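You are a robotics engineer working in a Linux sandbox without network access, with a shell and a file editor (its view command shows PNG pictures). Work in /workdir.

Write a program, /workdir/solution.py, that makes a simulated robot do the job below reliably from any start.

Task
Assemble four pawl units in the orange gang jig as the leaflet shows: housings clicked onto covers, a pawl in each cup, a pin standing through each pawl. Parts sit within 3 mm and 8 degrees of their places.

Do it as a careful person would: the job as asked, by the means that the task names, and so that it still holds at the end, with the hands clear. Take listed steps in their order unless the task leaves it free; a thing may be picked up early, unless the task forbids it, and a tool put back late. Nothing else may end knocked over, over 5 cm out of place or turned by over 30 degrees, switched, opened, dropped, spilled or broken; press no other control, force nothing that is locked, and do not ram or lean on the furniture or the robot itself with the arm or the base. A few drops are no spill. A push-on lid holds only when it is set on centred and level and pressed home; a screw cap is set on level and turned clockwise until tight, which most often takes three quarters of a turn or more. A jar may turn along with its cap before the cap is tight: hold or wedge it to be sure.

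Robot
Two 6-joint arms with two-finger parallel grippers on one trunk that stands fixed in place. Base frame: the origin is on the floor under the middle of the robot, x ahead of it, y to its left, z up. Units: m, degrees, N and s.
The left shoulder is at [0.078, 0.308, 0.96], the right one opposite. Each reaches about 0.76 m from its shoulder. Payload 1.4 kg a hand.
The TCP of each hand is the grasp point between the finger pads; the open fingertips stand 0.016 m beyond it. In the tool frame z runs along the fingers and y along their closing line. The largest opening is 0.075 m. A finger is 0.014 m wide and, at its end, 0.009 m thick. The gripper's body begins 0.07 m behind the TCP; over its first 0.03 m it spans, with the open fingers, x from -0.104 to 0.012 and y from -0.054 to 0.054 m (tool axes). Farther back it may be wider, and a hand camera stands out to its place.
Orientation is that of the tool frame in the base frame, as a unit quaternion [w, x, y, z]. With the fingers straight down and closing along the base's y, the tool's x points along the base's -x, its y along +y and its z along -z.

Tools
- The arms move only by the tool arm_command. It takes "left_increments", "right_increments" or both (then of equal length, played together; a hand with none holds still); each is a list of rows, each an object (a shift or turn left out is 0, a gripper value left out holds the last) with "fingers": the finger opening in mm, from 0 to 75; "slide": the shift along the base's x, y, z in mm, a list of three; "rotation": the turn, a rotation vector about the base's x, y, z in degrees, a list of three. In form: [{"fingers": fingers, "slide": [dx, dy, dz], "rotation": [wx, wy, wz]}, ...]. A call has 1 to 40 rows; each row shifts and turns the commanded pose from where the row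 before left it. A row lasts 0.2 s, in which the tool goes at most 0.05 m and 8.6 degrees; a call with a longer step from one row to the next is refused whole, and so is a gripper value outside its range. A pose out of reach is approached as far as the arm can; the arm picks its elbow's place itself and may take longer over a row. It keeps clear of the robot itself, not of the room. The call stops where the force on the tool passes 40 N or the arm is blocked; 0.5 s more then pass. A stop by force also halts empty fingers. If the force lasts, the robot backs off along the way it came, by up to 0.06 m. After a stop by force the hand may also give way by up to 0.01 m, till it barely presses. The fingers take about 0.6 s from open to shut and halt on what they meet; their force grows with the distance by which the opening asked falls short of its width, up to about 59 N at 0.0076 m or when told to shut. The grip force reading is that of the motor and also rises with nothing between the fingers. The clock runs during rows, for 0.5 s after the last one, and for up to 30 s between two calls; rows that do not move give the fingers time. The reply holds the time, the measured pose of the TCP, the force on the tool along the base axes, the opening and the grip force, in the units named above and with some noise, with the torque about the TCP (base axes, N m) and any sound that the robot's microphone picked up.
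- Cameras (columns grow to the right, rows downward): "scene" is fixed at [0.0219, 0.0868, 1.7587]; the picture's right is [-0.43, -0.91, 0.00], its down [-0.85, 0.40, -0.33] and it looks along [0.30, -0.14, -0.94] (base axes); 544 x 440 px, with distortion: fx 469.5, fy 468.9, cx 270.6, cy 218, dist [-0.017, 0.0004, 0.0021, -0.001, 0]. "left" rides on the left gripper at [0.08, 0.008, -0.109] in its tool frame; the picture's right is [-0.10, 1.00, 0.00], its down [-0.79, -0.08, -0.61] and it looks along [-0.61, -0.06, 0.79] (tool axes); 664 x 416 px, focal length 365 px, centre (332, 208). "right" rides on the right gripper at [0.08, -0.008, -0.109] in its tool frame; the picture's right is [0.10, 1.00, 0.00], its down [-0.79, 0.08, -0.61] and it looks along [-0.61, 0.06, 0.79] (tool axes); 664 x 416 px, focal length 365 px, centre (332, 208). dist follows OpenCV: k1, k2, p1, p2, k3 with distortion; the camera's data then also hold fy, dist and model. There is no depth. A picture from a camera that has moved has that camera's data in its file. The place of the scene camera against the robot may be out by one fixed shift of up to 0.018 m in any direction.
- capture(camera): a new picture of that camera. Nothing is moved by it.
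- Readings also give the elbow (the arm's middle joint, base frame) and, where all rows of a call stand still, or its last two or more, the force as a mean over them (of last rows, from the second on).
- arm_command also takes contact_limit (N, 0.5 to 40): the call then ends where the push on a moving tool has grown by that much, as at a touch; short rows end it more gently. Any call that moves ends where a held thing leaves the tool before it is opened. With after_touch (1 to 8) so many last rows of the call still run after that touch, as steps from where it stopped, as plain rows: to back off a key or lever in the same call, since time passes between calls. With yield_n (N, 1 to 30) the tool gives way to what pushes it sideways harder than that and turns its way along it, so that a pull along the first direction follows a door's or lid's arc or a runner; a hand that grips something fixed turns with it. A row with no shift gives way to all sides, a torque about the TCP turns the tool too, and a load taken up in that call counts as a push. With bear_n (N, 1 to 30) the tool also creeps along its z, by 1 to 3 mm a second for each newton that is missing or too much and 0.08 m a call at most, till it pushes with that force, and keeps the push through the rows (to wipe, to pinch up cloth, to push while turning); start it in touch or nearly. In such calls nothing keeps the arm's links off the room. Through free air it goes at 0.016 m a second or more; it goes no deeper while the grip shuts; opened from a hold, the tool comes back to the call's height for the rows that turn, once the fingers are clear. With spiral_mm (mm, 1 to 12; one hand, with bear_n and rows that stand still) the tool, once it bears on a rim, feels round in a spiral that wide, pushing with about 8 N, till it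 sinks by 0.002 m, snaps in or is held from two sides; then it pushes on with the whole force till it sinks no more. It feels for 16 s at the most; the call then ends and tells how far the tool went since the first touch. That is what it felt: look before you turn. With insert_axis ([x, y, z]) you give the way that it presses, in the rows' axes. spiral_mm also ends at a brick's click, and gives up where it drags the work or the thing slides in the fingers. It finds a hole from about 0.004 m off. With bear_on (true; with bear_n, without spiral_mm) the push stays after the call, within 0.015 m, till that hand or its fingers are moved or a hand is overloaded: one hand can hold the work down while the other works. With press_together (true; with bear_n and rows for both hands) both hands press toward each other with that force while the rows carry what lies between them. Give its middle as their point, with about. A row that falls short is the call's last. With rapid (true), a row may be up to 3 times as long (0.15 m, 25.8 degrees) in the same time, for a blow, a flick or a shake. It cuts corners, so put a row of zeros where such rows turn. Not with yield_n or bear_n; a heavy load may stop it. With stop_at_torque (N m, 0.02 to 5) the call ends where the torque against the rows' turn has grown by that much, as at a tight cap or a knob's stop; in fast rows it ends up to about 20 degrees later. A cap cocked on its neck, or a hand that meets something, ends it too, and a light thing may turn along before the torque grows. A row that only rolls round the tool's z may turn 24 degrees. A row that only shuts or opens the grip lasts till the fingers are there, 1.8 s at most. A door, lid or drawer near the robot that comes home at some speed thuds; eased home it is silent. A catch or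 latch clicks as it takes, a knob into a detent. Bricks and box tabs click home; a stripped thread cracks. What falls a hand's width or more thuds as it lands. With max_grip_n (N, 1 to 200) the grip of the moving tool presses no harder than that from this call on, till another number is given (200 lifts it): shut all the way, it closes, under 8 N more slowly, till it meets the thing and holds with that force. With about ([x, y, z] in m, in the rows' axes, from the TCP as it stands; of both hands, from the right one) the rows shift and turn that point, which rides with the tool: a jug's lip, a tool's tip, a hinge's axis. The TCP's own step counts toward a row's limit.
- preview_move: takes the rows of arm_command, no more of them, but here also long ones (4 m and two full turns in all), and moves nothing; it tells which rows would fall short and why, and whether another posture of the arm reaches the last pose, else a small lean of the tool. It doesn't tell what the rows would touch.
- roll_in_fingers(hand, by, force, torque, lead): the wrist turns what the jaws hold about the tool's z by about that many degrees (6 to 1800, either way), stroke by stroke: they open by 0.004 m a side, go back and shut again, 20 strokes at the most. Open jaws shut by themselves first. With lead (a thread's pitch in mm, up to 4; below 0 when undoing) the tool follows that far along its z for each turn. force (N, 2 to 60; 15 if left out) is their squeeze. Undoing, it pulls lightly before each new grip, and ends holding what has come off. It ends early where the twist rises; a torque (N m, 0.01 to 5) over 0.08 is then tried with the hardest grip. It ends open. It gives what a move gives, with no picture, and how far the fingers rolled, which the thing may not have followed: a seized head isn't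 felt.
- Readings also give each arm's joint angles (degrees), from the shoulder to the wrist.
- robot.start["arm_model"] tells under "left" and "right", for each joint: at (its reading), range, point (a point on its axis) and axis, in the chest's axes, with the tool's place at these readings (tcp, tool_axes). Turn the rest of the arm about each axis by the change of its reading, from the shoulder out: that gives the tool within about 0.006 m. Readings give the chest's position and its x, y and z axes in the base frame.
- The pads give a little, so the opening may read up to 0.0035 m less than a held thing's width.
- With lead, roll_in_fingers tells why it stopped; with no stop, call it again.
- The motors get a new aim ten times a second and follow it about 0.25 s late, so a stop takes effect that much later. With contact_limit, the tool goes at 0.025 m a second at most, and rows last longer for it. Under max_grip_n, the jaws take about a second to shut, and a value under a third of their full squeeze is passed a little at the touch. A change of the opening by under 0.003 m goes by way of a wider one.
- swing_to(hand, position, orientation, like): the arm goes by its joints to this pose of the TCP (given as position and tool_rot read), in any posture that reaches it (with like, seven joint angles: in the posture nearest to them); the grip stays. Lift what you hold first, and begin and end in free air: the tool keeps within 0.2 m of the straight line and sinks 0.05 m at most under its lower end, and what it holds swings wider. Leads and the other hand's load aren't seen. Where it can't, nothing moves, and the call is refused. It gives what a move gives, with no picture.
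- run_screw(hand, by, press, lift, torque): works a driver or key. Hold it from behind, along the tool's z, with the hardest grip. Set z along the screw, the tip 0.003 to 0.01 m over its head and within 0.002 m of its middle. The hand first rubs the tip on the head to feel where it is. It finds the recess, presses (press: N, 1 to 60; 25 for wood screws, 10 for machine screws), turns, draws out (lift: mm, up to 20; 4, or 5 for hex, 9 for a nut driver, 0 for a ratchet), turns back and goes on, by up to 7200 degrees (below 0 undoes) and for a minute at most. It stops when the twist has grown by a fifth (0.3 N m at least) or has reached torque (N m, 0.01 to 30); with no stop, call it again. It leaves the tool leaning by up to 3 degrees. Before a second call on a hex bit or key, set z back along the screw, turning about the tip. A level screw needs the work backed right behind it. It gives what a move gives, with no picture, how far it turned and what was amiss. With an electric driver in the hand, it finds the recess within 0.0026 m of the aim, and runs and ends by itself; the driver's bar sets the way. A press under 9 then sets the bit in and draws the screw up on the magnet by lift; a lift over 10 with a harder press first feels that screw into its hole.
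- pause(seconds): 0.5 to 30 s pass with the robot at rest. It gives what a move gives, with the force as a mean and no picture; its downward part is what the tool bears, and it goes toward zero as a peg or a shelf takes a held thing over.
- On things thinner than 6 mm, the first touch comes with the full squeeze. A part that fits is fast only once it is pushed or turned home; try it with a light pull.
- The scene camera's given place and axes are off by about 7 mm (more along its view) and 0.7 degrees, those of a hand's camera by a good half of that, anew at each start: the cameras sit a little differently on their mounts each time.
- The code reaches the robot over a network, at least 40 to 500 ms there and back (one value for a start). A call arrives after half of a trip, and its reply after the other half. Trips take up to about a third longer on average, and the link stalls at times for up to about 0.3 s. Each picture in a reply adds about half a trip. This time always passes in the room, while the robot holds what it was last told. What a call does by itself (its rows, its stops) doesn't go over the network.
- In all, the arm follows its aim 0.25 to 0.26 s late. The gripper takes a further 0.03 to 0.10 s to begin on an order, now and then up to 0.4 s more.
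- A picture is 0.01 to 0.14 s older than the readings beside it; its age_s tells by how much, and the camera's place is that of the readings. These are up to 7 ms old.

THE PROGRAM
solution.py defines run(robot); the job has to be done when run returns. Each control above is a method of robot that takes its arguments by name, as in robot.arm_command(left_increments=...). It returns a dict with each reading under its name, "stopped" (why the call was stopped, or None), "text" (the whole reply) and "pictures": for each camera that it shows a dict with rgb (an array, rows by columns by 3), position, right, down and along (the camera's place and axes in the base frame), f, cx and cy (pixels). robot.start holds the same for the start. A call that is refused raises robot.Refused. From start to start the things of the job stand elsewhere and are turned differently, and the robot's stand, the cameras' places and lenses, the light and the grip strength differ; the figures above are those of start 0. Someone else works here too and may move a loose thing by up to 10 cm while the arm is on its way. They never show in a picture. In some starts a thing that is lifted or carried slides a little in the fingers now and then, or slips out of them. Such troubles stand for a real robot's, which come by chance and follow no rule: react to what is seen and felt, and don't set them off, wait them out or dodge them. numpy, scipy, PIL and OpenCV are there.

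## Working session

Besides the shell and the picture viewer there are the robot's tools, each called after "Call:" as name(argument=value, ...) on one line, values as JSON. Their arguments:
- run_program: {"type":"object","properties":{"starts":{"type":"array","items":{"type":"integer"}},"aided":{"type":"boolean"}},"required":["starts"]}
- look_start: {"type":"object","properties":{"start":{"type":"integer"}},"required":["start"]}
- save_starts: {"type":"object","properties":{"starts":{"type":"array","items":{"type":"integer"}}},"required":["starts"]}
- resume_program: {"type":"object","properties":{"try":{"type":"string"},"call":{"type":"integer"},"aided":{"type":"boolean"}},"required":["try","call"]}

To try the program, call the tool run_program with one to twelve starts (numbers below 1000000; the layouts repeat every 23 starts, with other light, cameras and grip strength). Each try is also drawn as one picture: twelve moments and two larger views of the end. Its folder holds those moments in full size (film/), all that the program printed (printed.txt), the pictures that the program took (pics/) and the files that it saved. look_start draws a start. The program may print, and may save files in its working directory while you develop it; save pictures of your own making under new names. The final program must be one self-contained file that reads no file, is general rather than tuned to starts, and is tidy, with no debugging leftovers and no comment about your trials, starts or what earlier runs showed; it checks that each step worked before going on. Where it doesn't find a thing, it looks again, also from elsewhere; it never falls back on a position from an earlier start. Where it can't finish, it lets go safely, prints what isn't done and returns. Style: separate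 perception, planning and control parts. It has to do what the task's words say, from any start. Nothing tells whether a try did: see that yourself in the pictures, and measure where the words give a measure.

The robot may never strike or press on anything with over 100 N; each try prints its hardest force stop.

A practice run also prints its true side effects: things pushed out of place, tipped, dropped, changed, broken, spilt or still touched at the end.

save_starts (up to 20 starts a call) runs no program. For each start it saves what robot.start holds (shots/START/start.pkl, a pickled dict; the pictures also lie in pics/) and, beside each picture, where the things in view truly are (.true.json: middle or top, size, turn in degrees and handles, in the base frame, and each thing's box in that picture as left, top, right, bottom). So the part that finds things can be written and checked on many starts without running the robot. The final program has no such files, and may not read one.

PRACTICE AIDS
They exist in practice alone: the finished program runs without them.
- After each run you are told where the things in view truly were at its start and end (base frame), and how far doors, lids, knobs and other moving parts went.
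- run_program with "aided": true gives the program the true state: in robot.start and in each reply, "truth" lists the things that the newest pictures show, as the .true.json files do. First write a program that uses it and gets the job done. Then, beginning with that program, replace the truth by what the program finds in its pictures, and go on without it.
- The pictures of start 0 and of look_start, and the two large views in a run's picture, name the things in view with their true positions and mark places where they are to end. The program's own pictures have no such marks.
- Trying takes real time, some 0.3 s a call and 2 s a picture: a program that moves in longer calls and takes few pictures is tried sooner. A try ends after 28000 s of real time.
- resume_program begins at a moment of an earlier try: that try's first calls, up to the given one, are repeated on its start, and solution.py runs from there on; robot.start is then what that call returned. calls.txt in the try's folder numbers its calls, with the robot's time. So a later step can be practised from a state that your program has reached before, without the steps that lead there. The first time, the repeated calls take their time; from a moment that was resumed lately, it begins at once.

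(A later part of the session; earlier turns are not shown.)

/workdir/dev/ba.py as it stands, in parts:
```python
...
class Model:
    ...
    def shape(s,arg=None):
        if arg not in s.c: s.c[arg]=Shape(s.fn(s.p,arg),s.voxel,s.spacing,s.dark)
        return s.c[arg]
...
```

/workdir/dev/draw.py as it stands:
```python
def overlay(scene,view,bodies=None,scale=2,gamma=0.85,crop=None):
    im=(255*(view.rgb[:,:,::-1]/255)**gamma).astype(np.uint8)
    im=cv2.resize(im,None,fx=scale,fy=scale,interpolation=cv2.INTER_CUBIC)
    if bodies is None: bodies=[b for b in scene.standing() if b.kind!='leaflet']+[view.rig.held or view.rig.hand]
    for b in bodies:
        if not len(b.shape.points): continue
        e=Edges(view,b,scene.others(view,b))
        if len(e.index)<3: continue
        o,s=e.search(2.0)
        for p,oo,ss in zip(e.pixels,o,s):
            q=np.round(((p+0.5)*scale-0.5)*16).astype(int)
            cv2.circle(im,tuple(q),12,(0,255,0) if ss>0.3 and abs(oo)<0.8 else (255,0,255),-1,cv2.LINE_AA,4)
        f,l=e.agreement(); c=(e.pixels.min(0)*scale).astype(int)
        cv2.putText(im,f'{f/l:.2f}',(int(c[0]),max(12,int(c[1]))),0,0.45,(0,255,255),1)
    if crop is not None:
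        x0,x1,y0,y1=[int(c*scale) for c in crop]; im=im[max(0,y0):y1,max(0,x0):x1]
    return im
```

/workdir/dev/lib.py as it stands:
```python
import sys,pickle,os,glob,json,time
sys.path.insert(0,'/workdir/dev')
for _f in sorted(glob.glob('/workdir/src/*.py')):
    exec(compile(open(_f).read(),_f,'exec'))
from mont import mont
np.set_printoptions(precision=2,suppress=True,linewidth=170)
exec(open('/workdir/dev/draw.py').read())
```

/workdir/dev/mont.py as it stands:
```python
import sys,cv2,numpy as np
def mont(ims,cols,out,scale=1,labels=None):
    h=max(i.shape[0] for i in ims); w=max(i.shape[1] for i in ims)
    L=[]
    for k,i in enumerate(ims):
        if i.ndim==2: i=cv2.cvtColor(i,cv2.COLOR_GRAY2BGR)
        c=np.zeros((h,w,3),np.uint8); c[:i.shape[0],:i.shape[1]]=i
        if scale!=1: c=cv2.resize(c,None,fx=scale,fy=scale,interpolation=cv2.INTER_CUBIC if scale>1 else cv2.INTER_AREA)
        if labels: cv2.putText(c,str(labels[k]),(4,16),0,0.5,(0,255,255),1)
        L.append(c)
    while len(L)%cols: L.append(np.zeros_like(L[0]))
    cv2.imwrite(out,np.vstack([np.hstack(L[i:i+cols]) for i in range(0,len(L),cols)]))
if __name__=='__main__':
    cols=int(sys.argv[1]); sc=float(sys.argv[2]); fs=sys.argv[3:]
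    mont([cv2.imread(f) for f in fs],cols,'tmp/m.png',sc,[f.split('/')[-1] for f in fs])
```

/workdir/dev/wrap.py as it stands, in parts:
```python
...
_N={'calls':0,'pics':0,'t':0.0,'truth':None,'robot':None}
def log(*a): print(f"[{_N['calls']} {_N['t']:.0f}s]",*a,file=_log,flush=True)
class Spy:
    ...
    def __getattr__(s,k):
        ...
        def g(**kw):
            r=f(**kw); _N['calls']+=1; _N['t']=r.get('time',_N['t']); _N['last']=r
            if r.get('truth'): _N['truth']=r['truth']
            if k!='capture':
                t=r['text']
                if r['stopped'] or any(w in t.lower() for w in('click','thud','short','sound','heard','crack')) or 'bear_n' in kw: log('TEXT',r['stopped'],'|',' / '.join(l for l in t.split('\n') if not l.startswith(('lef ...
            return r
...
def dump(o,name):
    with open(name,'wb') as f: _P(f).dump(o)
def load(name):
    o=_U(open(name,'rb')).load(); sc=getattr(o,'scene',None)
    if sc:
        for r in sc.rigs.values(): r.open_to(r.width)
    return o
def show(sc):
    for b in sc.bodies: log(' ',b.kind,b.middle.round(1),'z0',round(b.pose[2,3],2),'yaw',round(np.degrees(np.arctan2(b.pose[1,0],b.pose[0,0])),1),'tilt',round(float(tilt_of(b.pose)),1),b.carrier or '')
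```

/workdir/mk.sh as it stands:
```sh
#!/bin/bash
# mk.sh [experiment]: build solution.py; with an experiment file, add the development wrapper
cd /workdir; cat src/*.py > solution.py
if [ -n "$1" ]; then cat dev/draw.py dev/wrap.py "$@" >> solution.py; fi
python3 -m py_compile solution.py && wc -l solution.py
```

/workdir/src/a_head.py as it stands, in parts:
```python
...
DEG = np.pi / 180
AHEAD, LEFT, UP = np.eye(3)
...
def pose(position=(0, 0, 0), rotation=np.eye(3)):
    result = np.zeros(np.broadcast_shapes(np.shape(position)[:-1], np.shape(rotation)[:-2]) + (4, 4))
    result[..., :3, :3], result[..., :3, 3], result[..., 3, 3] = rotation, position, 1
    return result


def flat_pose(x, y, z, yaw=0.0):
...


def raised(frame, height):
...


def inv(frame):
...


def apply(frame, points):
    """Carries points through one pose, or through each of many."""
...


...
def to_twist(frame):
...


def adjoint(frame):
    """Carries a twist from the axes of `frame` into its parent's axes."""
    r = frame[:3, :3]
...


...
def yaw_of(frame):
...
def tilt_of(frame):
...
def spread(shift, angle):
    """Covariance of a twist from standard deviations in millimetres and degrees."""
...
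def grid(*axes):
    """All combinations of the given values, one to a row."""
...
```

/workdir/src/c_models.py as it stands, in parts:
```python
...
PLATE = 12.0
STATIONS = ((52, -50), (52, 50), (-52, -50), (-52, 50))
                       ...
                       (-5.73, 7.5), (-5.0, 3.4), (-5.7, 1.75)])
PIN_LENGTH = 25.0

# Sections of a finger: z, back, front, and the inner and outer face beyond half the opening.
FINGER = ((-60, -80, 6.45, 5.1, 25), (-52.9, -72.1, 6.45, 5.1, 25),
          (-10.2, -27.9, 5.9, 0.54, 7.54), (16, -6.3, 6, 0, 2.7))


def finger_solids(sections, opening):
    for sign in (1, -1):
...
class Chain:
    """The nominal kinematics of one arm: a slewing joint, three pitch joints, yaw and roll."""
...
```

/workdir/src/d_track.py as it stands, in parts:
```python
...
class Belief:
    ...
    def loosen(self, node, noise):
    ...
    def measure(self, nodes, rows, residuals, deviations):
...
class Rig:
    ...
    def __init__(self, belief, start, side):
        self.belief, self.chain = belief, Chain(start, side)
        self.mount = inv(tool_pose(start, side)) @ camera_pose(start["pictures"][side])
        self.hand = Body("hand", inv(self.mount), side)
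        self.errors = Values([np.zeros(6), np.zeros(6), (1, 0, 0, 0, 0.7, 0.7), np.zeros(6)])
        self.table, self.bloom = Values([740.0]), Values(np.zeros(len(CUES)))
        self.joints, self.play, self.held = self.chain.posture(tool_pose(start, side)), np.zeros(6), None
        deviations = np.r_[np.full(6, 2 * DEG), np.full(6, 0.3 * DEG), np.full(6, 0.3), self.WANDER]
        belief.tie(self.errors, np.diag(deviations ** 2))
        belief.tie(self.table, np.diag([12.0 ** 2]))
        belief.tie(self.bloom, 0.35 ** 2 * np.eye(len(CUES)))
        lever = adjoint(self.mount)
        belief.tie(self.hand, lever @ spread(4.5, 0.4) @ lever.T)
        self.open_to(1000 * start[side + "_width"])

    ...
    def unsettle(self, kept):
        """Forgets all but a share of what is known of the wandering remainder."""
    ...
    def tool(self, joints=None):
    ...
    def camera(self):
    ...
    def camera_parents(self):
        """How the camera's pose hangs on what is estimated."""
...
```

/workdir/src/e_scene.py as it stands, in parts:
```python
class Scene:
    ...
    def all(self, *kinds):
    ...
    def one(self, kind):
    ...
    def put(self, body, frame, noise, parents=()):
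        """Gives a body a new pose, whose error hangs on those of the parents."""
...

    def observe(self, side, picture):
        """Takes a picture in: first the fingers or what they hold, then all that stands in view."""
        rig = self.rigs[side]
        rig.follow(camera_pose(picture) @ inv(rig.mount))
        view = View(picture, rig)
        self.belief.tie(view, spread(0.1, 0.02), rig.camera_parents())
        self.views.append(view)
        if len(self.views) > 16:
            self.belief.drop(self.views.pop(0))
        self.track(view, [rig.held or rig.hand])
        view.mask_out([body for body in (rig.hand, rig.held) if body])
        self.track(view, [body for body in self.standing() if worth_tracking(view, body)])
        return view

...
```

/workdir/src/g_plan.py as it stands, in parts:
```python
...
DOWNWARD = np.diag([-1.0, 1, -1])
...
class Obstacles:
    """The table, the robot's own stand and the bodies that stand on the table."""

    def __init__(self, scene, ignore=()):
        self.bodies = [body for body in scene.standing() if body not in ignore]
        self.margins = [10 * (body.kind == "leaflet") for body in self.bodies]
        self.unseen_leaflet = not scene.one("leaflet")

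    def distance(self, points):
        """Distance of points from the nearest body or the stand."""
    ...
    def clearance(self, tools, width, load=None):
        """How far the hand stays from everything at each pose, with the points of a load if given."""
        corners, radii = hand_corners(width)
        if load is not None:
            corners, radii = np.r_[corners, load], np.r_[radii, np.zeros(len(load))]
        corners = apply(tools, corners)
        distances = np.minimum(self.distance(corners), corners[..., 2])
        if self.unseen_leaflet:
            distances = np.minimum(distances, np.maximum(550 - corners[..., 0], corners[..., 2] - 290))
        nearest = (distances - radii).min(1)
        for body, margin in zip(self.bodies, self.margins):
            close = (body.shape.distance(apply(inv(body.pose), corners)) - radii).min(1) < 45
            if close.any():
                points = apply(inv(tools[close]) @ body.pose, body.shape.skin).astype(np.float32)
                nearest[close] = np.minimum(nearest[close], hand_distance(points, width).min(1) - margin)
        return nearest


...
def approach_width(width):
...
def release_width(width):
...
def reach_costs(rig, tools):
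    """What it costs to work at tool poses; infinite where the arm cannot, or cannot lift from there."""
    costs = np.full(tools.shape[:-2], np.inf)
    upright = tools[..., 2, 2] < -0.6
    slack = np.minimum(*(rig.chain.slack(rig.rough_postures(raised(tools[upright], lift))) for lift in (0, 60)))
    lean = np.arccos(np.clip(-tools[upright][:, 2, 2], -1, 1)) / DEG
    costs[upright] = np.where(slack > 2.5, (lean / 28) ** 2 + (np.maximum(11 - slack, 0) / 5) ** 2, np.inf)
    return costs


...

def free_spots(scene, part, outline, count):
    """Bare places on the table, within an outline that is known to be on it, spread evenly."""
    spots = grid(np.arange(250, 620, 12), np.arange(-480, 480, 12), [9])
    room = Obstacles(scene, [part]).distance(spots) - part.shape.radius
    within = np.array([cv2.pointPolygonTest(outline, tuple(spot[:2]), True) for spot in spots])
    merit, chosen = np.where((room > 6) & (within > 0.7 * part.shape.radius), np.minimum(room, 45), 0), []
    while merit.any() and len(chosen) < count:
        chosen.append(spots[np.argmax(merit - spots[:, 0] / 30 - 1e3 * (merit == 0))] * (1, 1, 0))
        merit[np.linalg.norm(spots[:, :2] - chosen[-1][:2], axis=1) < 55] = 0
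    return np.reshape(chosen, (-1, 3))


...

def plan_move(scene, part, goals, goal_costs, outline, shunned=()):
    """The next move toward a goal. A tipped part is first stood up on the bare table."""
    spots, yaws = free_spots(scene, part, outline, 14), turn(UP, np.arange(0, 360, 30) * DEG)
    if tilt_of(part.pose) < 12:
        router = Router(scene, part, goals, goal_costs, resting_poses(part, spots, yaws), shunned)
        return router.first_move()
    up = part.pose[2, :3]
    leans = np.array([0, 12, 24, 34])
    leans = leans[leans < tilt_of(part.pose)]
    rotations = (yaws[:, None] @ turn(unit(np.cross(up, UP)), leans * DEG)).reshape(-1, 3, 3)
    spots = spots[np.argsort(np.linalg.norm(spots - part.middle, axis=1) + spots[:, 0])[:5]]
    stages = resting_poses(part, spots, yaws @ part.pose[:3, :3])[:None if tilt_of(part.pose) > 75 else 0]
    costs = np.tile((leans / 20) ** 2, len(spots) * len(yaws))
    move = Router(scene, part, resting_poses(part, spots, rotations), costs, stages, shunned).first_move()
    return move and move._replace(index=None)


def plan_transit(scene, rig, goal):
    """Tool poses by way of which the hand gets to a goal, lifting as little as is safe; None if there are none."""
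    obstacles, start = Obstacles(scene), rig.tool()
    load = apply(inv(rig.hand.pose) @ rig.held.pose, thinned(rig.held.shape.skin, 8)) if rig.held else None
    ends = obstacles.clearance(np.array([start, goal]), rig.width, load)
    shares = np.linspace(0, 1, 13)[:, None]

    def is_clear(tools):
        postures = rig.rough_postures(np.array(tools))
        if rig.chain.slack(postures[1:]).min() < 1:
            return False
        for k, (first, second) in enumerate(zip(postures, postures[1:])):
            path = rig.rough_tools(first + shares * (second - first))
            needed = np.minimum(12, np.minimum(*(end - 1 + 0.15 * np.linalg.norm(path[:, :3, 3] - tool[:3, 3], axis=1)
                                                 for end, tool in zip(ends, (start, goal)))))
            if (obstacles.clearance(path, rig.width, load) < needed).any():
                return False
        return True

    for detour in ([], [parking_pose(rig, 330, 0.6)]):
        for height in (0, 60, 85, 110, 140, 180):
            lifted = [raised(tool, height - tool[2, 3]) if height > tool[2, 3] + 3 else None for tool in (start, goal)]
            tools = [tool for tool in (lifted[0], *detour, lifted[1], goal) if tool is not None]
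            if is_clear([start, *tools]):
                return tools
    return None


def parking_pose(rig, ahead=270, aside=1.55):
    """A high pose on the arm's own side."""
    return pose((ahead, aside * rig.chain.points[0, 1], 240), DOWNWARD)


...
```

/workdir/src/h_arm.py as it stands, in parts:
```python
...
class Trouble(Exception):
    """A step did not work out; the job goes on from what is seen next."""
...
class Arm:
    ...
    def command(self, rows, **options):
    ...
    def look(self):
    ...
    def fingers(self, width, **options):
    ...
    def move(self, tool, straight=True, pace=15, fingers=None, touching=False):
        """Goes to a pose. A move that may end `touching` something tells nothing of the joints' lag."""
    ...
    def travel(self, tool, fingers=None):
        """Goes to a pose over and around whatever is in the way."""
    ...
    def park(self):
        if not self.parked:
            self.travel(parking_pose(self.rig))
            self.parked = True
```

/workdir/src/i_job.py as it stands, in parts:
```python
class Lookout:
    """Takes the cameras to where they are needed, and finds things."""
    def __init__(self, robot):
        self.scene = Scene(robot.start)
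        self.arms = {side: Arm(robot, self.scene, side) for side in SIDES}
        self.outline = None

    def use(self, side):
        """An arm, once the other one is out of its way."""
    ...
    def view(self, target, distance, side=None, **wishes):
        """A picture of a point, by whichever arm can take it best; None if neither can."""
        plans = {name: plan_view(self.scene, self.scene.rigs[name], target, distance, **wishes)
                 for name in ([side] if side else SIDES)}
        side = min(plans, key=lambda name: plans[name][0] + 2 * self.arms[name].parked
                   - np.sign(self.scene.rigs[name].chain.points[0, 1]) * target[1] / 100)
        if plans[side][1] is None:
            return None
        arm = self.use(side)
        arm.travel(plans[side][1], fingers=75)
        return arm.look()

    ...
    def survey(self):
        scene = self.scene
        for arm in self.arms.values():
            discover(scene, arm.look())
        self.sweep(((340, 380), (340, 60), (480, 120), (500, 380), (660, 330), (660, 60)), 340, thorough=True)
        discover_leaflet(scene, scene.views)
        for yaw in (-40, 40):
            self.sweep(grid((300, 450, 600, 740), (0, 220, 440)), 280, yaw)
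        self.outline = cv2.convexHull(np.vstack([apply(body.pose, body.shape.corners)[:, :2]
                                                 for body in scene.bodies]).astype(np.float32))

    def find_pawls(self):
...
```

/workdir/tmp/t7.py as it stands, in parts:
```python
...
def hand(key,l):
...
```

View /workdir/tmp/m.jpg

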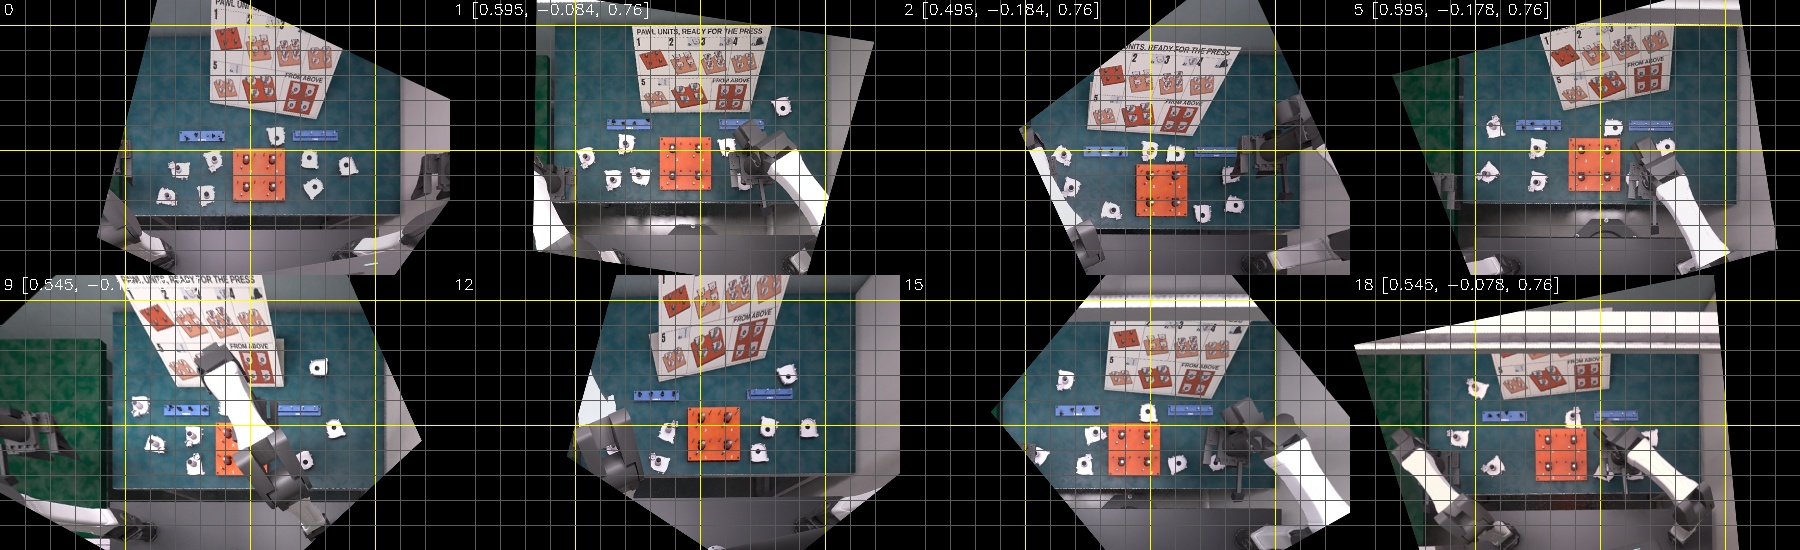

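```bash
cd /workdir && python3 - <<'E'
import re
def sub(f,a,b,n=1):
    s=open(f).read(); assert s.count(a)>=1,(f,a); open(f,'w').write(s.replace(a,b) if n==0 else s.replace(a,b,n))
sub('src/c_models.py','PIN_LENGTH = 25.0\n','''PIN_LENGTH = 25.0
# The bench top (near right corner, far left corner) from the pin rack that is bolted to it.
BENCH = ((-300, -350), (410, 750))
# Where each part rests: covers and housings above the table, pawls and pins above the housing's origin.
SEATS = {"cover": PLATE + 2.5, "housing": PLATE + 20.5, "pawl": 8.4, "pin": 6.0}
# A point that the pads centre between them when they hold a part.
PINCHES = {"cover": (3, 0, 15), "housing": (0, 0, 26), "pawl": (0, 0, 7), "pin": (0, 0, PIN_LENGTH - 1)}
''')
sub('src/d_track.py','self.belief, self.chain = belief, Chain(start, side)','self.belief, self.side, self.chain = belief, side, Chain(start, side)\n        self.outward = np.sign(self.chain.points[0, 1])')
sub('src/e_scene.py','''    def observe(self, side, picture):''','''    def bench(self):
        """The near right and far left corner of the bench; a cautious guess while the rack is unknown."""
        rack = self.one("rack")
        return np.add(BENCH, rack.pose[:2, 3]) if rack else np.array([(300, -450), (900, 450)])

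    def grab(self, rig, body):
        """Moves a body into the hand that has closed on it."""
        frame = inv(rig.camera()) @ body.pose
        parents = [(node, -adjoint(inv(frame)) @ matrix) for node, matrix in rig.camera_parents()]
        self.put(body, frame, np.zeros((6, 6)), [(body, np.eye(6)), *parents])
        body.carrier, rig.held = rig.side, body
        self.stir(rig, (0.3, 2, 0.2), (2, 1.5, 2.5))
        in_hand = inv(rig.hand.pose) @ body.pose
        closing, pinch = in_hand[1, :3], np.array(PINCHES[body.kind])
        rows = np.array([np.r_[closing, np.cross(pinch, closing)], np.r_[0, 0, 0, np.cross(UP, closing)]])
        self.belief.measure([body, rig.hand], np.c_[rows, -rows @ adjoint(inv(in_hand))],
                            -np.array([apply(in_hand, pinch)[1], closing[2]]), (0.2, 0.8 * DEG))

    def stir(self, rig, shift, angle):
        """Allows that the held body has moved by so much, in the tool's axes, about where it is pinched."""
        body = rig.held
        lever = adjoint(pose(PINCHES[body.kind], (inv(body.pose) @ rig.hand.pose)[:3, :3]))
        self.belief.loosen(body, lever @ spread(shift, angle) @ lever.T)

    def let_go(self, rig, shift, angle):
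        """Leaves the held body where the hand has it, give or take so much."""
        body, rig.held = rig.held, None
        parents = [(node, adjoint(inv(body.pose)) @ matrix) for node, matrix in rig.camera_parents()]
        self.put(body, rig.camera() @ body.pose, spread(shift, angle), [(body, np.eye(6)), *parents])
        body.carrier = None

    def observe(self, side, picture):''')
sub('src/g_plan.py','''        self.unseen_leaflet = not scene.one("leaflet")
''','''        self.unseen_leaflet, self.wall = not scene.one("leaflet"), scene.bench()[0, 1] + 25
''')
sub('src/g_plan.py','"""The table, the robot\'s own stand and the bodies that stand on the table."""','"""The bench, the wall on its right, the robot\'s own stand and the bodies that stand on the bench."""')
sub('src/g_plan.py','distances = np.minimum(self.distance(corners), corners[..., 2])','distances = np.min([self.distance(corners), corners[..., 2], corners[..., 1] - self.wall], axis=0)')
sub('src/g_plan.py','upright = tools[..., 2, 2] < -0.6','upright = (tools[..., 2, 2] < -0.6) & (rig.outward * tools[..., 1, 3] > -200)')
sub('src/g_plan.py','''def free_spots(scene, part, outline, count):
    """Bare places on the table, within an outline that is known to be on it, spread evenly."""
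    spots = grid(np.arange(250, 620, 12), np.arange(-480, 480, 12), [9])
    room = Obstacles(scene, [part]).distance(spots) - part.shape.radius
    within = np.array([cv2.pointPolygonTest(outline, tuple(spot[:2]), True) for spot in spots])
    merit, chosen = np.where((room > 6) & (within > 0.7 * part.shape.radius), np.minimum(room, 45), 0), []
''','''def free_spots(scene, part, count):
    """Bare places on the bench, spread evenly."""
    (near, right), (_, left) = scene.bench()
    spots = grid(np.arange(near + 65, 620, 12), np.arange(right + 150, left - 150, 12), [9])
    room = Obstacles(scene, [part]).distance(spots) - part.shape.radius
    merit, chosen = np.where(room > 6, np.minimum(room, 45), 0), []
''')
sub('src/g_plan.py','goal_costs, outline, shunned=()','goal_costs, shunned=()')
sub('src/g_plan.py','free_spots(scene, part, outline, 14)','free_spots(scene, part, 14)')
sub('src/g_plan.py','''def plan_transit(''','''def tool_for(rig, place):
    """The tool pose at which the hand has its load at a place, or at each of many."""
    return place @ inv(rig.held.pose) @ rig.hand.pose


def plan_release(scene, rig, places, costs):
    """The number of the cheapest place at which the hand can leave its load as it lies; None if there is none."""
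    tools, obstacles = tool_for(rig, places), Obstacles(scene)
    costs = costs + reach_costs(rig, tools)
    for index in np.argsort(costs)[:min(60, np.isfinite(costs).sum())]:
        if obstacles.clearance(raised(tools[index], (0, 8, 22)), release_width(rig.width)).min() > 0:
            return index
    return None


def plan_transit(''')
sub('src/g_plan.py','[parking_pose(rig, 330, 0.6)]','[pose((330, 180 * rig.outward, 240), DOWNWARD)]')
sub('src/g_plan.py','''def parking_pose(rig, ahead=270, aside=1.55):
    """A high pose on the arm's own side."""
    return pose((ahead, aside * rig.chain.points[0, 1], 240), DOWNWARD)
''','''def parking_pose(scene, rig):
    """A high pose on the arm's own side."""
    return pose((270, np.clip(450 * rig.outward, *(scene.bench()[:, 1] + (125, -100))), 240), DOWNWARD)
''')
sub('src/h_arm.py','parking_pose(self.rig)','parking_pose(self.scene, self.rig)')
sub('src/i_job.py','''        self.outline = cv2.convexHull(np.vstack([apply(body.pose, body.shape.corners)[:, :2]
                                                 for body in scene.bodies]).astype(np.float32))
''','')
sub('src/i_job.py','        self.outline = None\n','')
sub('src/i_job.py','np.sign(self.scene.rigs[name].chain.points[0, 1])','self.scene.rigs[name].outward')
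E
cat > tmp/w9.py <<'E'
exec(open('/workdir/dev/lib.py').read())
# planner on true layouts
def truth(s):
    T={}
    for f in glob.glob(f'/workdir/shots/{s}/pics/*.true.json'):
        for t in json.load(open(f))['things']: T[t['name'],tuple(t['centre'])]=t
    return list(T.values())
if __name__=='__main__':
    for t in truth(3): print(t)
E
python3 tmp/w9.py | cut -c1-170; cat tmp/w3.py | head -40
```

```text
{'name': 'small cover', 'centre': [0.323, -0.147, 0.75], 'size': [0.073, 0.068, 0.019], 'yaw': 83.0, 'tilt': 0, 'foot_top_z': [0.74, 0.759]}
{'name': 'hub pawl', 'centre': [0.495, 0.404, 0.761], 'size': [0.016, 0.015, 0.01], 'yaw': -90.0, 'tilt': 0, 'foot_top_z': [0.756, 0.766], 'box': [519, 179, 536, 194]}
{'name': 'pivot pin', 'centre': [0.495, -0.034, 0.76], 'size': [0.005, 0.005, 0.025], 'yaw': -90.0, 'tilt': 0, 'foot_top_z': [0.748, 0.773], 'box': [124, 210, 135, 222]}
{'name': 'small cover', 'centre': [0.352, -0.253, 0.75], 'size': [0.073, 0.068, 0.019], 'yaw': -13.0, 'tilt': 0, 'foot_top_z': [0.74, 0.759]}
{'name': 'hub pawl', 'centre': [0.496, 0.36, 0.761], 'size': [0.016, 0.015, 0.01], 'yaw': -50.0, 'tilt': 0, 'foot_top_z': [0.756, 0.766], 'box': [479, 181, 496, 196]}
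{'name': 'pivot pin', 'centre': [0.495, -0.078, 0.76], 'size': [0.005, 0.005, 0.025], 'yaw': -90.0, 'tilt': 0, 'foot_top_z': [0.748, 0.773], 'box': [86, 212, 97, 224]}
{'name': 'small cover', 'centre': [0.433, -0.042, 0.75], 'size': [0.073, 0.068, 0.019], 'yaw': -159.0, 'tilt': 0, 'foot_top_z': [0.74, 0.759], 'box': [48, 132, 141, 196]}
{'name': 'hub pawl', 'centre': [0.497, 0.318, 0.761], 'size': [0.016, 0.015, 0.01], 'yaw': -10.0, 'tilt': 0, 'foot_top_z': [0.756, 0.766], 'box': [440, 186, 455, 199]}
{'name': 'pivot pin', 'centre': [0.495, -0.122, 0.76], 'size': [0.005, 0.005, 0.025], 'yaw': -90.0, 'tilt': 0, 'foot_top_z': [0.748, 0.773], 'box': [48, 215, 60, 227]}
{'name': 'small cover', 'centre': [0.489, -0.29, 0.75], 'size': [0.073, 0.068, 0.019], 'yaw': -116.0, 'tilt': 0, 'foot_top_z': [0.74, 0.759]}
{'name': 'hub pawl', 'centre': [0.484, 0.273, 0.757], 'size': [0.016, 0.015, 0.01], 'yaw': 19.0, 'tilt': 46, 'foot_top_z': [0.748, 0.766], 'box': [397, 177, 411, 193]}
{'name': 'pivot pin', 'centre': [0.495, -0.166, 0.76], 'size': [0.005, 0.005, 0.025], 'yaw': -90.0, 'tilt': 0, 'foot_top_z': [0.748, 0.773], 'box': [10, 217, 23, 229]}
{'name': 'small housing', 'centre': [0.365, 0.323, 0.757], 'size': [0.084, 0.068, 0.034], 'yaw': 123.0, 'tilt': 0, 'foot_top_z': [0.74, 0.774], 'box': [412, 0, 514, 102]}
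{'name': 'small housing', 'centre': [0.243, 0.305, 0.757], 'size': [0.084, 0.068, 0.034], 'yaw': -70.0, 'tilt': 0, 'foot_top_z': [0.74, 0.774]}
{'name': 'small housing', 'centre': [0.411, 0.484, 0.757], 'size': [0.084, 0.068, 0.034], 'yaw': -98.0, 'tilt': 0, 'foot_top_z': [0.74, 0.774], 'box': [570, 61, 664, 138]
{'name': 'small housing', 'centre': [0.579, 0.476, 0.757], 'size': [0.084, 0.068, 0.034], 'yaw': 75.0, 'tilt': 0, 'foot_top_z': [0.74, 0.774], 'box': [533, 210, 610, 255]
exec(open('dev/lib.py').read())
def truth(s):
    T={}
    for f in glob.glob(f'shots/{s}/pics/*.true.json'):
        for t in json.load(open(f))['things']: T[tuple(t['centre'])]=t
    return list(T.values())
ims=[];lab=[]
for s in map(int,sys.argv[1:]):
    st=pickle.load(open(f'shots/{s}/start.pkl','rb'))
    sc=Scene(st); t=time.time()
    for side in SIDES:
        v=sc.observe(side,st['pictures'][side]); discover(sc,v)
        ims.append(overlay(sc,v,scale=1)[:330]); lab.append(s)
    discover_leaflet(sc,sc.views); out=[]; T=truth(s)
    for b in sc.bodies:
        c=[x for x in T if b.kind in x['name']]
        if not c: out.append(b.kind); continue
        x=min(c,key=lambda x:np.linalg.norm(np.array(x['centre'][:2])*1000-b.middle[:2]))
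        d=np.linalg.norm(np.array(x['centre'][:2])*1000-b.middle[:2]); a=(yaw_of(b.pose)-x['yaw']-90*(b.kind=='leaflet')+180)%360-180
        out.append(f"{b.kind[:2]}:{d:.0f}/{a:.0f}")
    print(s,round(time.time()-t,1),*out,flush=True)
if len(ims)<=12: mont(ims,3,'tmp/a.png',1,labels=lab)
```

```bash
cd /workdir && python3 tmp/w3.py 3 4; cat > tmp/w9.py <<'E'
exec(open('/workdir/dev/lib.py').read())
def truth(s):
    T={}
    for f in glob.glob(f'/workdir/shots/{s}/pics/*.true.json'):
        for t in json.load(open(f))['things']: T[t['name'],tuple(t['centre'])]=t
    return list(T.values())
if __name__=='__main__':
  for s in range(23):
    T=truth(s); print(s,collections.Counter(t['name'].split()[-1] for t in T).most_common(),[(t['tilt'],t['foot_top_z'][0]) for t in T if 'pawl' in t['name']])
  print([t for t in truth(4) if 'leaf' in t['name']])
E
python3 tmp/w9.py
```

```text
3 12.2 jig rack strip co:3/0 ho:5/-1 ho:6/0 co:3/0 co:4/-0 leaflet
4 11.2 ho:10/-1 ho:7/-1 ho:11/-2 jig rack co:2/-1 co:4/-1 ho:9/-1
0 [('cover', 4), ('pawl', 4), ('housing', 4)] [(0, 0.748), (0, 0.756), (108, 0.742), (108, 0.746)]
1 [('cover', 4), ('pawl', 4), ('housing', 4), ('pin', 3)] [(44, 0.744), (0, 0.756), (0, 0.756), (110, 0.741)]
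2 [('cover', 4), ('pawl', 4), ('housing', 4), ('pin', 3), ('leaflet', 1)] [(0, 0.756), (0, 0.756), (0, 0.756), (0, 0.748)]
3 [('cover', 4), ('pawl', 4), ('pin', 4), ('housing', 4)] [(0, 0.756), (0, 0.756), (0, 0.756), (46, 0.748)]
4 [('cover', 4), ('pawl', 4), ('housing', 4), ('pin', 2)] [(0, 0.748), (90, 0.748), (0, 0.756), (0, 0.748)]
5 [('cover', 4), ('pawl', 4), ('housing', 4), ('pin', 1)] [(0, 0.748), (0, 0.756), (0, 0.748), (31, 0.748)]
6 [('cover', 4), ('pawl', 4), ('housing', 4), ('pin', 1), ('leaflet', 1)] [(0, 0.756), (0, 0.756), (108, 0.742), (110, 0.741)]
7 [('cover', 4), ('pawl', 4), ('pin', 4), ('housing', 4)] [(35, 0.745), (0, 0.756), (38, 0.748), (0, 0.756)]
8 [('cover', 4), ('pin', 4), ('housing', 4), ('pawl', 1), ('leaflet', 1)] [(0, 0.756)]
9 [('cover', 4), ('pawl', 4), ('housing', 4), ('pin', 3)] [(0, 0.748), (0, 0.756), (0, 0.756), (0, 0.748)]
10 [('cover', 4), ('pawl', 4), ('housing', 4)] [(0, 0.748), (34, 0.748), (0, 0.748), (110, 0.741)]
11 [('cover', 4), ('pawl', 4), ('pin', 4), ('housing', 4)] [(0, 0.756), (90, 0.748), (0, 0.756), (0, 0.756)]
12 [('cover', 4), ('pawl', 4), ('housing', 4)] [(0, 0.756), (0, 0.756), (0, 0.756), (0, 0.756)]
13 [('cover', 4), ('housing', 4), ('pawl', 3)] [(0, 0.756), (0, 0.756), (49, 0.744)]
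14 [('cover', 4), ('pawl', 4), ('housing', 4), ('pin', 3)] [(0, 0.748), (0, 0.756), (0, 0.756), (109, 0.742)]
15 [('cover', 4), ('pawl', 4), ('housing', 4)] [(0, 0.748), (0, 0.756), (0, 0.756), (45, 0.745)]
16 [('cover', 4), ('pawl', 4), ('pin', 4), ('housing', 4)] [(0, 0.756), (0, 0.756), (0, 0.748), (0, 0.748)]
17 [('cover', 4), ('pawl', 4), ('pin', 4), ('housing', 4)] [(108, 0.742), (0, 0.756), (0, 0.756), (0, 0.748)]
18 [('cover', 4), ('pawl', 4), ('housing', 4), ('pin', 3)] [(35, 0.747), (0, 0.756), (108, 0.742), (0, 0.756)]
19 [('cover', 4), ('pawl', 4), ('pin', 4), ('housing', 4)] [(0, 0.748), (110, 0.741), (0, 0.756), (0, 0.748)]
20 [('cover', 4), ('pawl', 4), ('housing', 4), ('pin', 3)] [(43, 0.744), (0, 0.756), (0, 0.756), (110, 0.741)]
21 [('cover', 4), ('pawl', 4), ('housing', 4)] [(0, 0.756), (0, 0.756), (0, 0.756), (0, 0.748)]
22 [('cover', 4), ('pawl', 4), ('housing', 4), ('pin', 3), ('leaflet', 1)] [(0, 0.748), (0, 0.756), (0, 0.756), (107, 0.746)]
[]
```

```bash
cd /workdir && git init -q 2>/dev/null; cat > src/j_hands.py <<'E'


class Handler:
    """Picks parts up and sets them down, steering by the hand's camera."""

    HOVER = {"cover": 45, "housing": 45, "pawl": 32, "pin": 32}
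    GRIP = {"cover": 25, "housing": 30, "pawl": 20, "pin": 20}

    def __init__(self, lookout):
        self.lookout, self.scene = lookout, lookout.scene

    def steer(self, arm, wanted, point, across, along, tries):
        """Moves till a point of the tool is within `across` and `along` the vertical of where it should be.

        `wanted` gives the tool's pose by the newest picture. Each new try starts from a little higher up.
        """
        for attempt in range(tries):
            if attempt:
                arm.move(raised(wanted(), 4), pace=4)
            arm.move(wanted(), pace=4 if attempt else 7)
            self.watch(arm)
            miss = apply(arm.rig.tool(), point) - apply(wanted(), point)
            if np.linalg.norm(miss[:2]) < across and abs(miss[2]) < along:
                return True
        return False

    def watch(self, arm):
        """Takes a picture, in which what the hand holds must still show."""
        rig = arm.rig
        if rig.held:
            self.scene.stir(rig, (0.1, 0.03, 0.1), (0.1, 0.4, 0.1))
        view = arm.look()
        if rig.held and view.scores[rig.held][0] < 0.4:
            raise Trouble("the %s is no longer seen in the hand" % rig.held.kind)
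        return view

    def pick(self, part, move):
        arm, small = self.lookout.use(move.side), part.shape.radius < 20

        def grasp(lift=0):
            return raised(part.pose @ move.grasp, lift)

        arm.travel(grasp(self.HOVER[part.kind]), approach_width(move.width))
        if arm.look().scores.get(part, (0, 0))[0] < 0.45:
            raise Trouble("a %s is not where it was" % part.kind)
        self.steer(arm, lambda: grasp(12 if small else 20), np.zeros(3), 2.5, 4, 2)
        self.steer(arm, grasp, np.zeros(3), *((1.0, 0.9) if small else (1.5, 1.5)), 4)
        arm.fingers(0, max_grip_n=self.GRIP[part.kind])
        if abs(arm.rig.width - move.width) > 3.5:
            raise Trouble("the fingers closed to %.1f mm on a %s" % (arm.rig.width, part.kind))
        self.scene.grab(arm.rig, part)
        arm.rig.unsettle(0.3)
        arm.move(raised(arm.rig.tool(), self.HOVER[part.kind]), pace=8)
        self.watch(arm)
        return arm

    def lower(self, arm, place, heights, across):
        """Brings the load over its place, and down by way of some heights, with a correction at each."""
        rig = arm.rig
        point = apply(inv(rig.hand.pose) @ rig.held.pose, np.zeros(3))
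        arm.travel(tool_for(rig, raised(place(), heights[0])))
        self.watch(arm)
        for height in heights[1:]:
            last = height == heights[-1]
            self.steer(arm, lambda: tool_for(rig, raised(place(), height)), point,
                       across if last else 2.5, 2, 5 if last else 1)

    def release(self, arm, shift, angle):
        """Opens the hand, and draws it up and away."""
        rig, part = arm.rig, arm.rig.held
        self.scene.let_go(rig, shift, angle)
        arm.fingers(release_width(rig.width + 1))
        rig.unsettle(0.3)
        arm.move(raised(rig.tool(), self.HOVER[part.kind]), pace=8)
E
cat > dev/x2.py <<'E'
SAVE=True
def tru(name):
    for t in _N['truth'] or []:
        if name in t['name']: log('   TRUE',t['name'],np.array(t['centre'])*1000-(0,0,740),t['yaw'],t['tilt'],np.array(t['foot_top_z'])*1000-740)
def desc(b,sup):
    r=inv(sup.pose)@b.pose; log('  REL',b.kind,r[:3,3],'yaw',round(yaw_of(r),1),'tilt',round(float(tilt_of(r)),1))
def run(robot):
    L=Lookout(Spy(robot)); sc=L.scene; H=Handler(L)
    try:
        L.survey(); show(sc); dump(L,'s0.pkl'); jig=sc.one('jig')
        for kind in ('cover','housing'):
          parts=sorted(sc.all(kind),key=lambda b:np.linalg.norm(b.middle-jig.middle))
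          for k in (2,1):
            part=parts.pop(0); rel=flat_pose(*STATIONS[k],SEATS[kind])
            for _ in range(3):
                t=time.process_time(); mv=plan_move(sc,part,(jig.pose@rel)[None],[0]); log('plan',time.process_time()-t,mv.side,mv.index,mv.width,mv.goal[:3,3],to_twist(mv.grasp))
                arm=H.pick(part,mv); rig=arm.rig; log('width',rig.width,_N['last'][arm.side+'_grasp_force'],'inhand',to_twist(inv(mv.grasp)@inv(part.pose)@rig.hand.pose))
                place=(lambda:jig.pose@rel) if mv.index is not None else (lambda:mv.goal)
                H.lower(arm,place,(45,24) if mv.index is not None else (30,6),0.8)
                arm.move(tool_for(rig,raised(place(),-1.5)),pace=4,touching=True); rig.unsettle(0.3); sc.stir(rig,0.5,1); H.watch(arm)
                r=inv(jig.pose)@rig.camera()@part.pose; log('  DOWN',r[:3,3],yaw_of(r),tilt_of(r)); tru(kind)
                if kind=='housing' and mv.index is not None:
                    dump(L,f's_press{k}.pkl'); log('CALL',_N['calls'])
                    for f in (8,15,25):
                        rp=arm.command([{}]*10,bear_n=f); log('F',rp[arm.side+'_wrist_force']); rig.unsettle(0.3); sc.stir(rig,0.5,1); H.watch(arm)
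                        r=inv(jig.pose)@rig.camera()@part.pose; log('  DOWN',r[:3,3],yaw_of(r),tilt_of(r)); tru(kind)
                H.release(arm,0.7,1.5); arm.look(); desc(part,jig); tru(kind)
                if mv.index is not None: break
    except Exception: traceback.print_exc()
    dump(L,'state.pkl')
E
./mk.sh dev/x2.py
```

```text
1936 solution.py
```

Call:
run_program(starts=[0], aided=true)

```text
start 0: the program ran to its end; ended at 114 s after 43 calls; force stops 0; side effects: unit cover4 is still touched; picture: runs/009_start0/film.png
truly, at the start (base frame, m): small cover middle [0.42, -0.37, 0.75], turned -161.0 degrees; hub pawl middle [0.533, 0.246, 0.753], turned -87.0 degrees; small cover middle [0.339, -0.24, 0.75], turned 128.0 degrees; hub pawl middle [0.546, 0.21, 0.761], turned -50.0 degrees; small cover middle [0.448, -0.225, 0.75], turned 179.0 degrees; hub pawl middle [0.545, 0.145, 0.753], turned 13.0 degrees; small cover middle [0.539, -0.098, 0.75], turned 11.0 degrees; hub pawl middle [0.527, 0.117, 0.755], turned -167.0 degrees; small housing middle [0.314, 0.172, 0.757], turned 9.0 degrees; small housing middle [0.309, 0.324, 0.757], turned 79.0 degrees; small housing middle [0.448, 0.142, 0.757], turned 19.0 degrees; small housing middle [0.412, 0.278, 0.757], turned -90.0 degrees
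truly, at the end (base frame, m): small cover middle [0.42, -0.37, 0.75], turned -161.0 degrees; hub pawl middle [0.533, 0.246, 0.753], turned -87.0 degrees; pivot pin middle [0.545, -0.184, 0.76], turned -90.0 degrees; small cover middle [0.339, -0.24, 0.75], turned 128.0 degrees; hub pawl middle [0.546, 0.21, 0.761], turned -50.0 degrees; pivot pin middle [0.545, -0.228, 0.76], turned -90.0 degrees; small cover middle [0.448, -0.225, 0.75], turned 179.0 degrees; hub pawl middle [0.545, 0.145, 0.753], turned 13.0 degrees; small cover middle [0.536, -0.098, 0.789], turned 11.0 degrees; hub pawl middle [0.527, 0.117, 0.755], turned -167.0 degrees; small housing middle [0.314, 0.172, 0.757], turned 9.0 degrees; small housing middle [0.309, 0.324, 0.757], turned 79.0 degrees; small housing middle [0.448, 0.142, 0.757], turned 19.0 degrees; small housing middle [0.412, 0.278, 0.757], turned -90.0 degrees; leaflet middle [0.738, -0.064, 0.873], turned -99.0 degrees
Traceback (most recent call last):
  File "solution.py", line 1923, in run
    arm=H.pick(part,mv); rig=arm.rig; log('width',rig.width,_N['last'][arm.side+'_grasp_force'],'inhand',to_twist(inv(mv.grasp)@inv(part.pose)@rig.hand.pose))
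                                                            ~~~~~~~~~~^^^^^^^^^^^^^^^^^^^^^^^^^
KeyError: 'right_grasp_force'
```

```bash
cd /workdir && tail -16 runs/009_start0/log.txt | cut -c1-220; sed -i "s/_N\['last'\]=r$/_N.setdefault('last',{}).update(r)/" dev/wrap.py; grep -n "'last'" dev/wrap.py | head -2; tail -3 runs/009_start0/calls.txt | cut -c1-200; ./mk.sh dev/x2.py
```

```text
[28 88s]   leaflet [730.3 -60.1 133.5] z0 0.0 yaw -9.0 tilt 0.0 
[28 88s] plan 0.6734874739999981 right 0 58.06 [329.87 -78.72  16.  ] [-3.23  0.   27.2   0.    3.    0.  ]
[29 93s] move r [519.6 -97.6  72. ] by 204.3 err [ 1.84 -0.24  2.97] rot [ 0.45 -0.41  0.07] F [-7.7, -2.4, -1.2] w 74.9
[30 93s] look right 0.5s shift [3.18 0.59] han0.83/687 jig0.78/682 rac0.80/804 str0.78/129 cov0.88/666
[31 96s] move r [520.2 -97.3  47. ] by 31.9 err [-1.83 -0.34  0.27] rot [-0.12  0.28 -0.06] F [-2.5, -2.1, 0.2] w 74.9
[32 96s] look right 0.3s shift [1.3  0.33] han0.75/692 jig0.73/1009 rac0.76/753 str0.81/75 cov0.88/719
[33 99s] move r [520.4 -97.1  27. ] by 20.7 err [-1.9  -0.47  2.09] rot [-0.26  0.43  0.01] F [-2.7, -1.3, 0.2] w 74.9
[34 99s] look right 0.4s shift [0.42 0.27] han0.65/692 jig0.62/1313 rac0.78/673 str0.61/42 cov0.84/749
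[35 102s] move r [520.4 -97.1  31. ] by 2.3 err [-1.36  0.41 -1.05] rot [-0.1  0.2 -0.1] F [-4.6, -1.4, -0.6] w 74.9
[36 104s] move r [520.4 -97.1  27. ] by 3.3 err [0.03 0.16 1.52] rot [-0.05  0.02  0.04] F [-2.0, 0.3, 0.7] w 74.9
[37 104s] look right 0.4s shift [0.74 0.13] han0.66/692 jig0.67/1268 rac0.78/668 str0.62/39 cov0.85/766
[38 106s] move r [520.4 -97.2  30.9] by 2.4 err [ 0.19 -0.22 -1.96] rot [ 0.03 -0.02 -0.2 ] F [2.7, 1.2, 0.4] w 74.9
[39 108s] move r [520.4 -97.2  26.9] by 2.1 err [-0.12  0.67 -0.76] rot [ 0.02  0.02 -0.01] F [-2.1, -1.6, -0.1] w 74.9
[40 108s] look right 0.3s shift [0.53 0.19] han0.62/692 jig0.69/1334 rac0.81/651 str0.69/42 cov0.83/771
[42 113s] move r [519.9 -94.9  68.6] by 45.0 err [-1.33 -0.36 -4.72] rot [-0.16  0.46  0.01] F [-0.8, -0.3, -0.8] w 57.5
[43 113s] look right 0.3s shift [1.27 0.36] cov0.67/637 jig0.74/906 rac0.76/776 str0.80/126
18:            r=f(**kw); _N['calls']+=1; _N['t']=r.get('time',_N['t']); _N.setdefault('last',{}).update(r)
41 110.4 s arm_command
42 113.3 s arm_command
43 113.5 s capture
1936 solution.py
```

Call:
run_program(starts=[0], aided=true)

```text
start 0: the program ran to its end; ended at 145 s after 61 calls; force stops 0; side effects: unit cover3 is still touched; picture: runs/010_start0/film.png
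truly, at the start (base frame, m): small cover middle [0.42, -0.37, 0.75], turned -161.0 degrees; hub pawl middle [0.533, 0.246, 0.753], turned -87.0 degrees; small cover middle [0.339, -0.24, 0.75], turned 128.0 degrees; hub pawl middle [0.546, 0.21, 0.761], turned -50.0 degrees; small cover middle [0.448, -0.225, 0.75], turned 179.0 degrees; hub pawl middle [0.545, 0.145, 0.753], turned 13.0 degrees; small cover middle [0.539, -0.098, 0.75], turned 11.0 degrees; hub pawl middle [0.527, 0.117, 0.755], turned -167.0 degrees; small housing middle [0.314, 0.172, 0.757], turned 9.0 degrees; small housing middle [0.309, 0.324, 0.757], turned 79.0 degrees; small housing middle [0.448, 0.142, 0.757], turned 19.0 degrees; small housing middle [0.412, 0.278, 0.757], turned -90.0 degrees
truly, at the end (base frame, m): small cover middle [0.42, -0.37, 0.75], turned -161.0 degrees; hub pawl middle [0.533, 0.246, 0.753], turned -87.0 degrees; pivot pin middle [0.545, -0.184, 0.76], turned -90.0 degrees; small cover middle [0.339, -0.24, 0.75], turned 128.0 degrees; hub pawl middle [0.546, 0.21, 0.761], turned -50.0 degrees; pivot pin middle [0.545, -0.228, 0.76], turned -90.0 degrees; small cover middle [0.449, -0.225, 0.792], turned 179.0 degrees; hub pawl middle [0.545, 0.145, 0.753], turned 13.0 degrees; pivot pin middle [0.545, -0.272, 0.76], turned -90.0 degrees; small cover middle [0.346, -0.08, 0.767], turned 0.0 degrees; hub pawl middle [0.527, 0.117, 0.755], turned -167.0 degrees; small housing middle [0.314, 0.172, 0.757], turned 9.0 degrees; small housing middle [0.309, 0.324, 0.757], turned 79.0 degrees; small housing middle [0.448, 0.142, 0.757], turned 19.0 degrees; small housing middle [0.412, 0.278, 0.757], turned -90.0 degrees; leaflet middle [0.738, -0.064, 0.873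], turned -99.0 degrees
Traceback (most recent call last):
  File "solution.py", line 1923, in run
    arm=H.pick(part,mv); rig=arm.rig; log('width',rig.width,_N['last'][arm.side+'_grasp_force'],'inhand',to_twist(inv(mv.grasp)@inv(part.pose)@rig.hand.pose))
  File "solution.py", line 1808, in pick
    self.watch(arm)
    ~~~~~~~~~~^^^^^
  File "solution.py", line 1788, in watch
    raise Trouble("the %s is no longer seen in the hand" % rig.held.kind)
<run_path>.Trouble: the cover is no longer seen in the hand
```

```bash
cd /workdir && cat > lg.sh <<'E'
#!/bin/bash
# lg.sh RUN FROM TO : log lines by call number
awk -v a=$2 -v b=${3:-99999} '{n=substr($1,2)+0; if(n>=a&&n<=b) print}' runs/$1*/log.txt | sed -E 's/ +/ /g; s/\[ /[/g' | cut -c1-${W:-200}
E
chmod +x lg.sh; ./lg.sh 010 43; cat > ov.sh <<'E'
#!/bin/bash
# ov.sh RUN cols scale n...
r=$(ls -d runs/$1*|head -1); c=$2; s=$3; shift 3; f=""; for n in "$@"; do f="$f $r/ov/$(printf %04d $n).jpg"; done
python3 dev/mont.py $c $s $f
E
chmod +x ov.sh; ls runs/010_start0/ov | tail -12 | tr '\n' ' '
```

```text
[43 112s] look right 0.4s shift [1.23 0.33] cov0.70/634 jig0.74/847 rac0.78/783 str0.80/135
[43 112s] width 57.2 22.2 inhand [0.01 -0.02 1. -0. 0. -0.01]
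[44 115s] move r [327.3 -78.8 87.5] by 194.8 err [-1.43 1.21 2.78] rot [0.23 0.43 0.22] F [0.2, 0.7, 0.5] w 57.2
[45 115s] look right 0.5s shift [3.13 0.74] cov0.63/631 hou0.62/531 cov0.90/288 cov0.80/417 jig0.70/2036 rac0.93/303 str0.96/30
[46 118s] move r [326.9 -78.7 66.8] by 20.9 err [-0.05 0.93 0.73] rot [0.29 -0.3 -0.05] F [-0.6, 1.2, 0.4] w 57.2
[47 118s] look right 0.5s shift [0.93 0.18] cov0.73/631 hou0.59/384 cov0.86/180 cov0.79/399 jig0.75/2187 rac0.94/126
[48 122s] move r [326.8 -78.7 41.5] by 25.7 err [-1.17 -0.34 3.04] rot [0.16 -0. 0.05] F [-1.5, -0.1, 2.6] w 57.2
[49 122s] look right 0.3s shift [1.49 0.42] cov0.75/631 hou0.50/105 cov0.84/130 cov0.76/288 jig0.77/1727
[49 122s] DOWN [-52.5 -50.29 15.54] 0.22935163062760502 0.48319635664984373
[49 122s] TRUE small cover [420. -370. 10.] -161.0 0 [0. 19.]
[49 122s] TRUE small cover [339. -240. 10.] 128.0 0 [0. 19.]
[49 122s] TRUE small cover [448. -225. 10.] 179.0 0 [0. 19.]
[49 122s] TRUE small cover [346. -80. 28.] 0.0 0 [18. 38.]
[51 127s] move r [326.9 -76.5 87.6] by 45.0 err [0.51 0.43 0.48] rot [0.17 -0.12 0.15] F [0.3, 0.3, -0.5] w 67.2
[52 127s] look right 0.6s shift [2.01 0.35] han0.90/689 hou0.73/549 cov0.91/219 cov0.83/387 jig0.73/2421 rac0.93/240 str0.88/93 cov0.87/629
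[52 127s] REL cover [-52.52 -50.36 15.57] yaw 0.3 tilt 0.2
[52 127s] TRUE small cover [420. -370. 10.] -161.0 0 [0. 19.]
[52 127s] TRUE small cover [339. -240. 10.] 128.0 0 [0. 19.]
[52 127s] TRUE small cover [448. -225. 10.] 179.0 0 [0. 19.]
[52 127s] TRUE small cover [346. -80. 27.] 0.0 0 [17. 37.]
[52 127s] plan 0.1008642329999958 right 0 69.7 [433.21 22.05 16.96] [5.8 -1.48 25. -2.15 2.15 0.15]
[53 134s] move r [442.2 -220.9 69.8] by 184.1 err [1.26 1.35 1.96] rot [0.24 -0.08 -0.16] F [-0.4, 0.0, 0.3] w 75.1
[54 134s] look right 0.4s shift [2.63 0.66] han0.69/692 cov0.90/573 cov0.87/699 rac0.75/982 cov0.88/291
[55 137s] move r [442.4 -221.1 44.7] by 29.2 err [-2.99 0.05 -1.52] rot [0.13 0.23 0.21] F [0.1, -0.7, 1.1] w 75.1
[56 137s] look right 0.4s shift [1.5 0.29] han0.55/692 cov0.87/548 cov0.86/775 rac0.71/1070 cov0.86/138
[57 140s] move r [442.5 -221.1 24.7] by 20.1 err [-0.63 0.19 -0.61] rot [0.04 0.24 0.23] F [-1.4, -0.2, 0.4] w 75.1
[58 140s] look right 0.3s shift [1.44 0.32] han0.43/692 cov0.78/464 cov0.78/742 rac0.73/922
[60 145s] move r [441.6 -222. 68.7] by 45.0 err [-0.02 0.08 -3.11] rot [-0.12 0.71 0.03] F [-0.2, 0.4, -1.3] w 69.7
[61 145s] look right 0.3s shift [1.63 0.39] cov0.27/763 cov0.91/576 rac0.75/1069 cov0.92/255
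0035.jpg 0037.jpg 0040.jpg 0043.jpg 0045.jpg 0047.jpg 0049.jpg 0052.jpg 0054.jpg 0056.jpg 0058.jpg 0061.jpg 
```

```bash
cd /workdir && ./ov.sh 010 2 0.7 43 47 49 52 58 61
```

```text
(no output)
```

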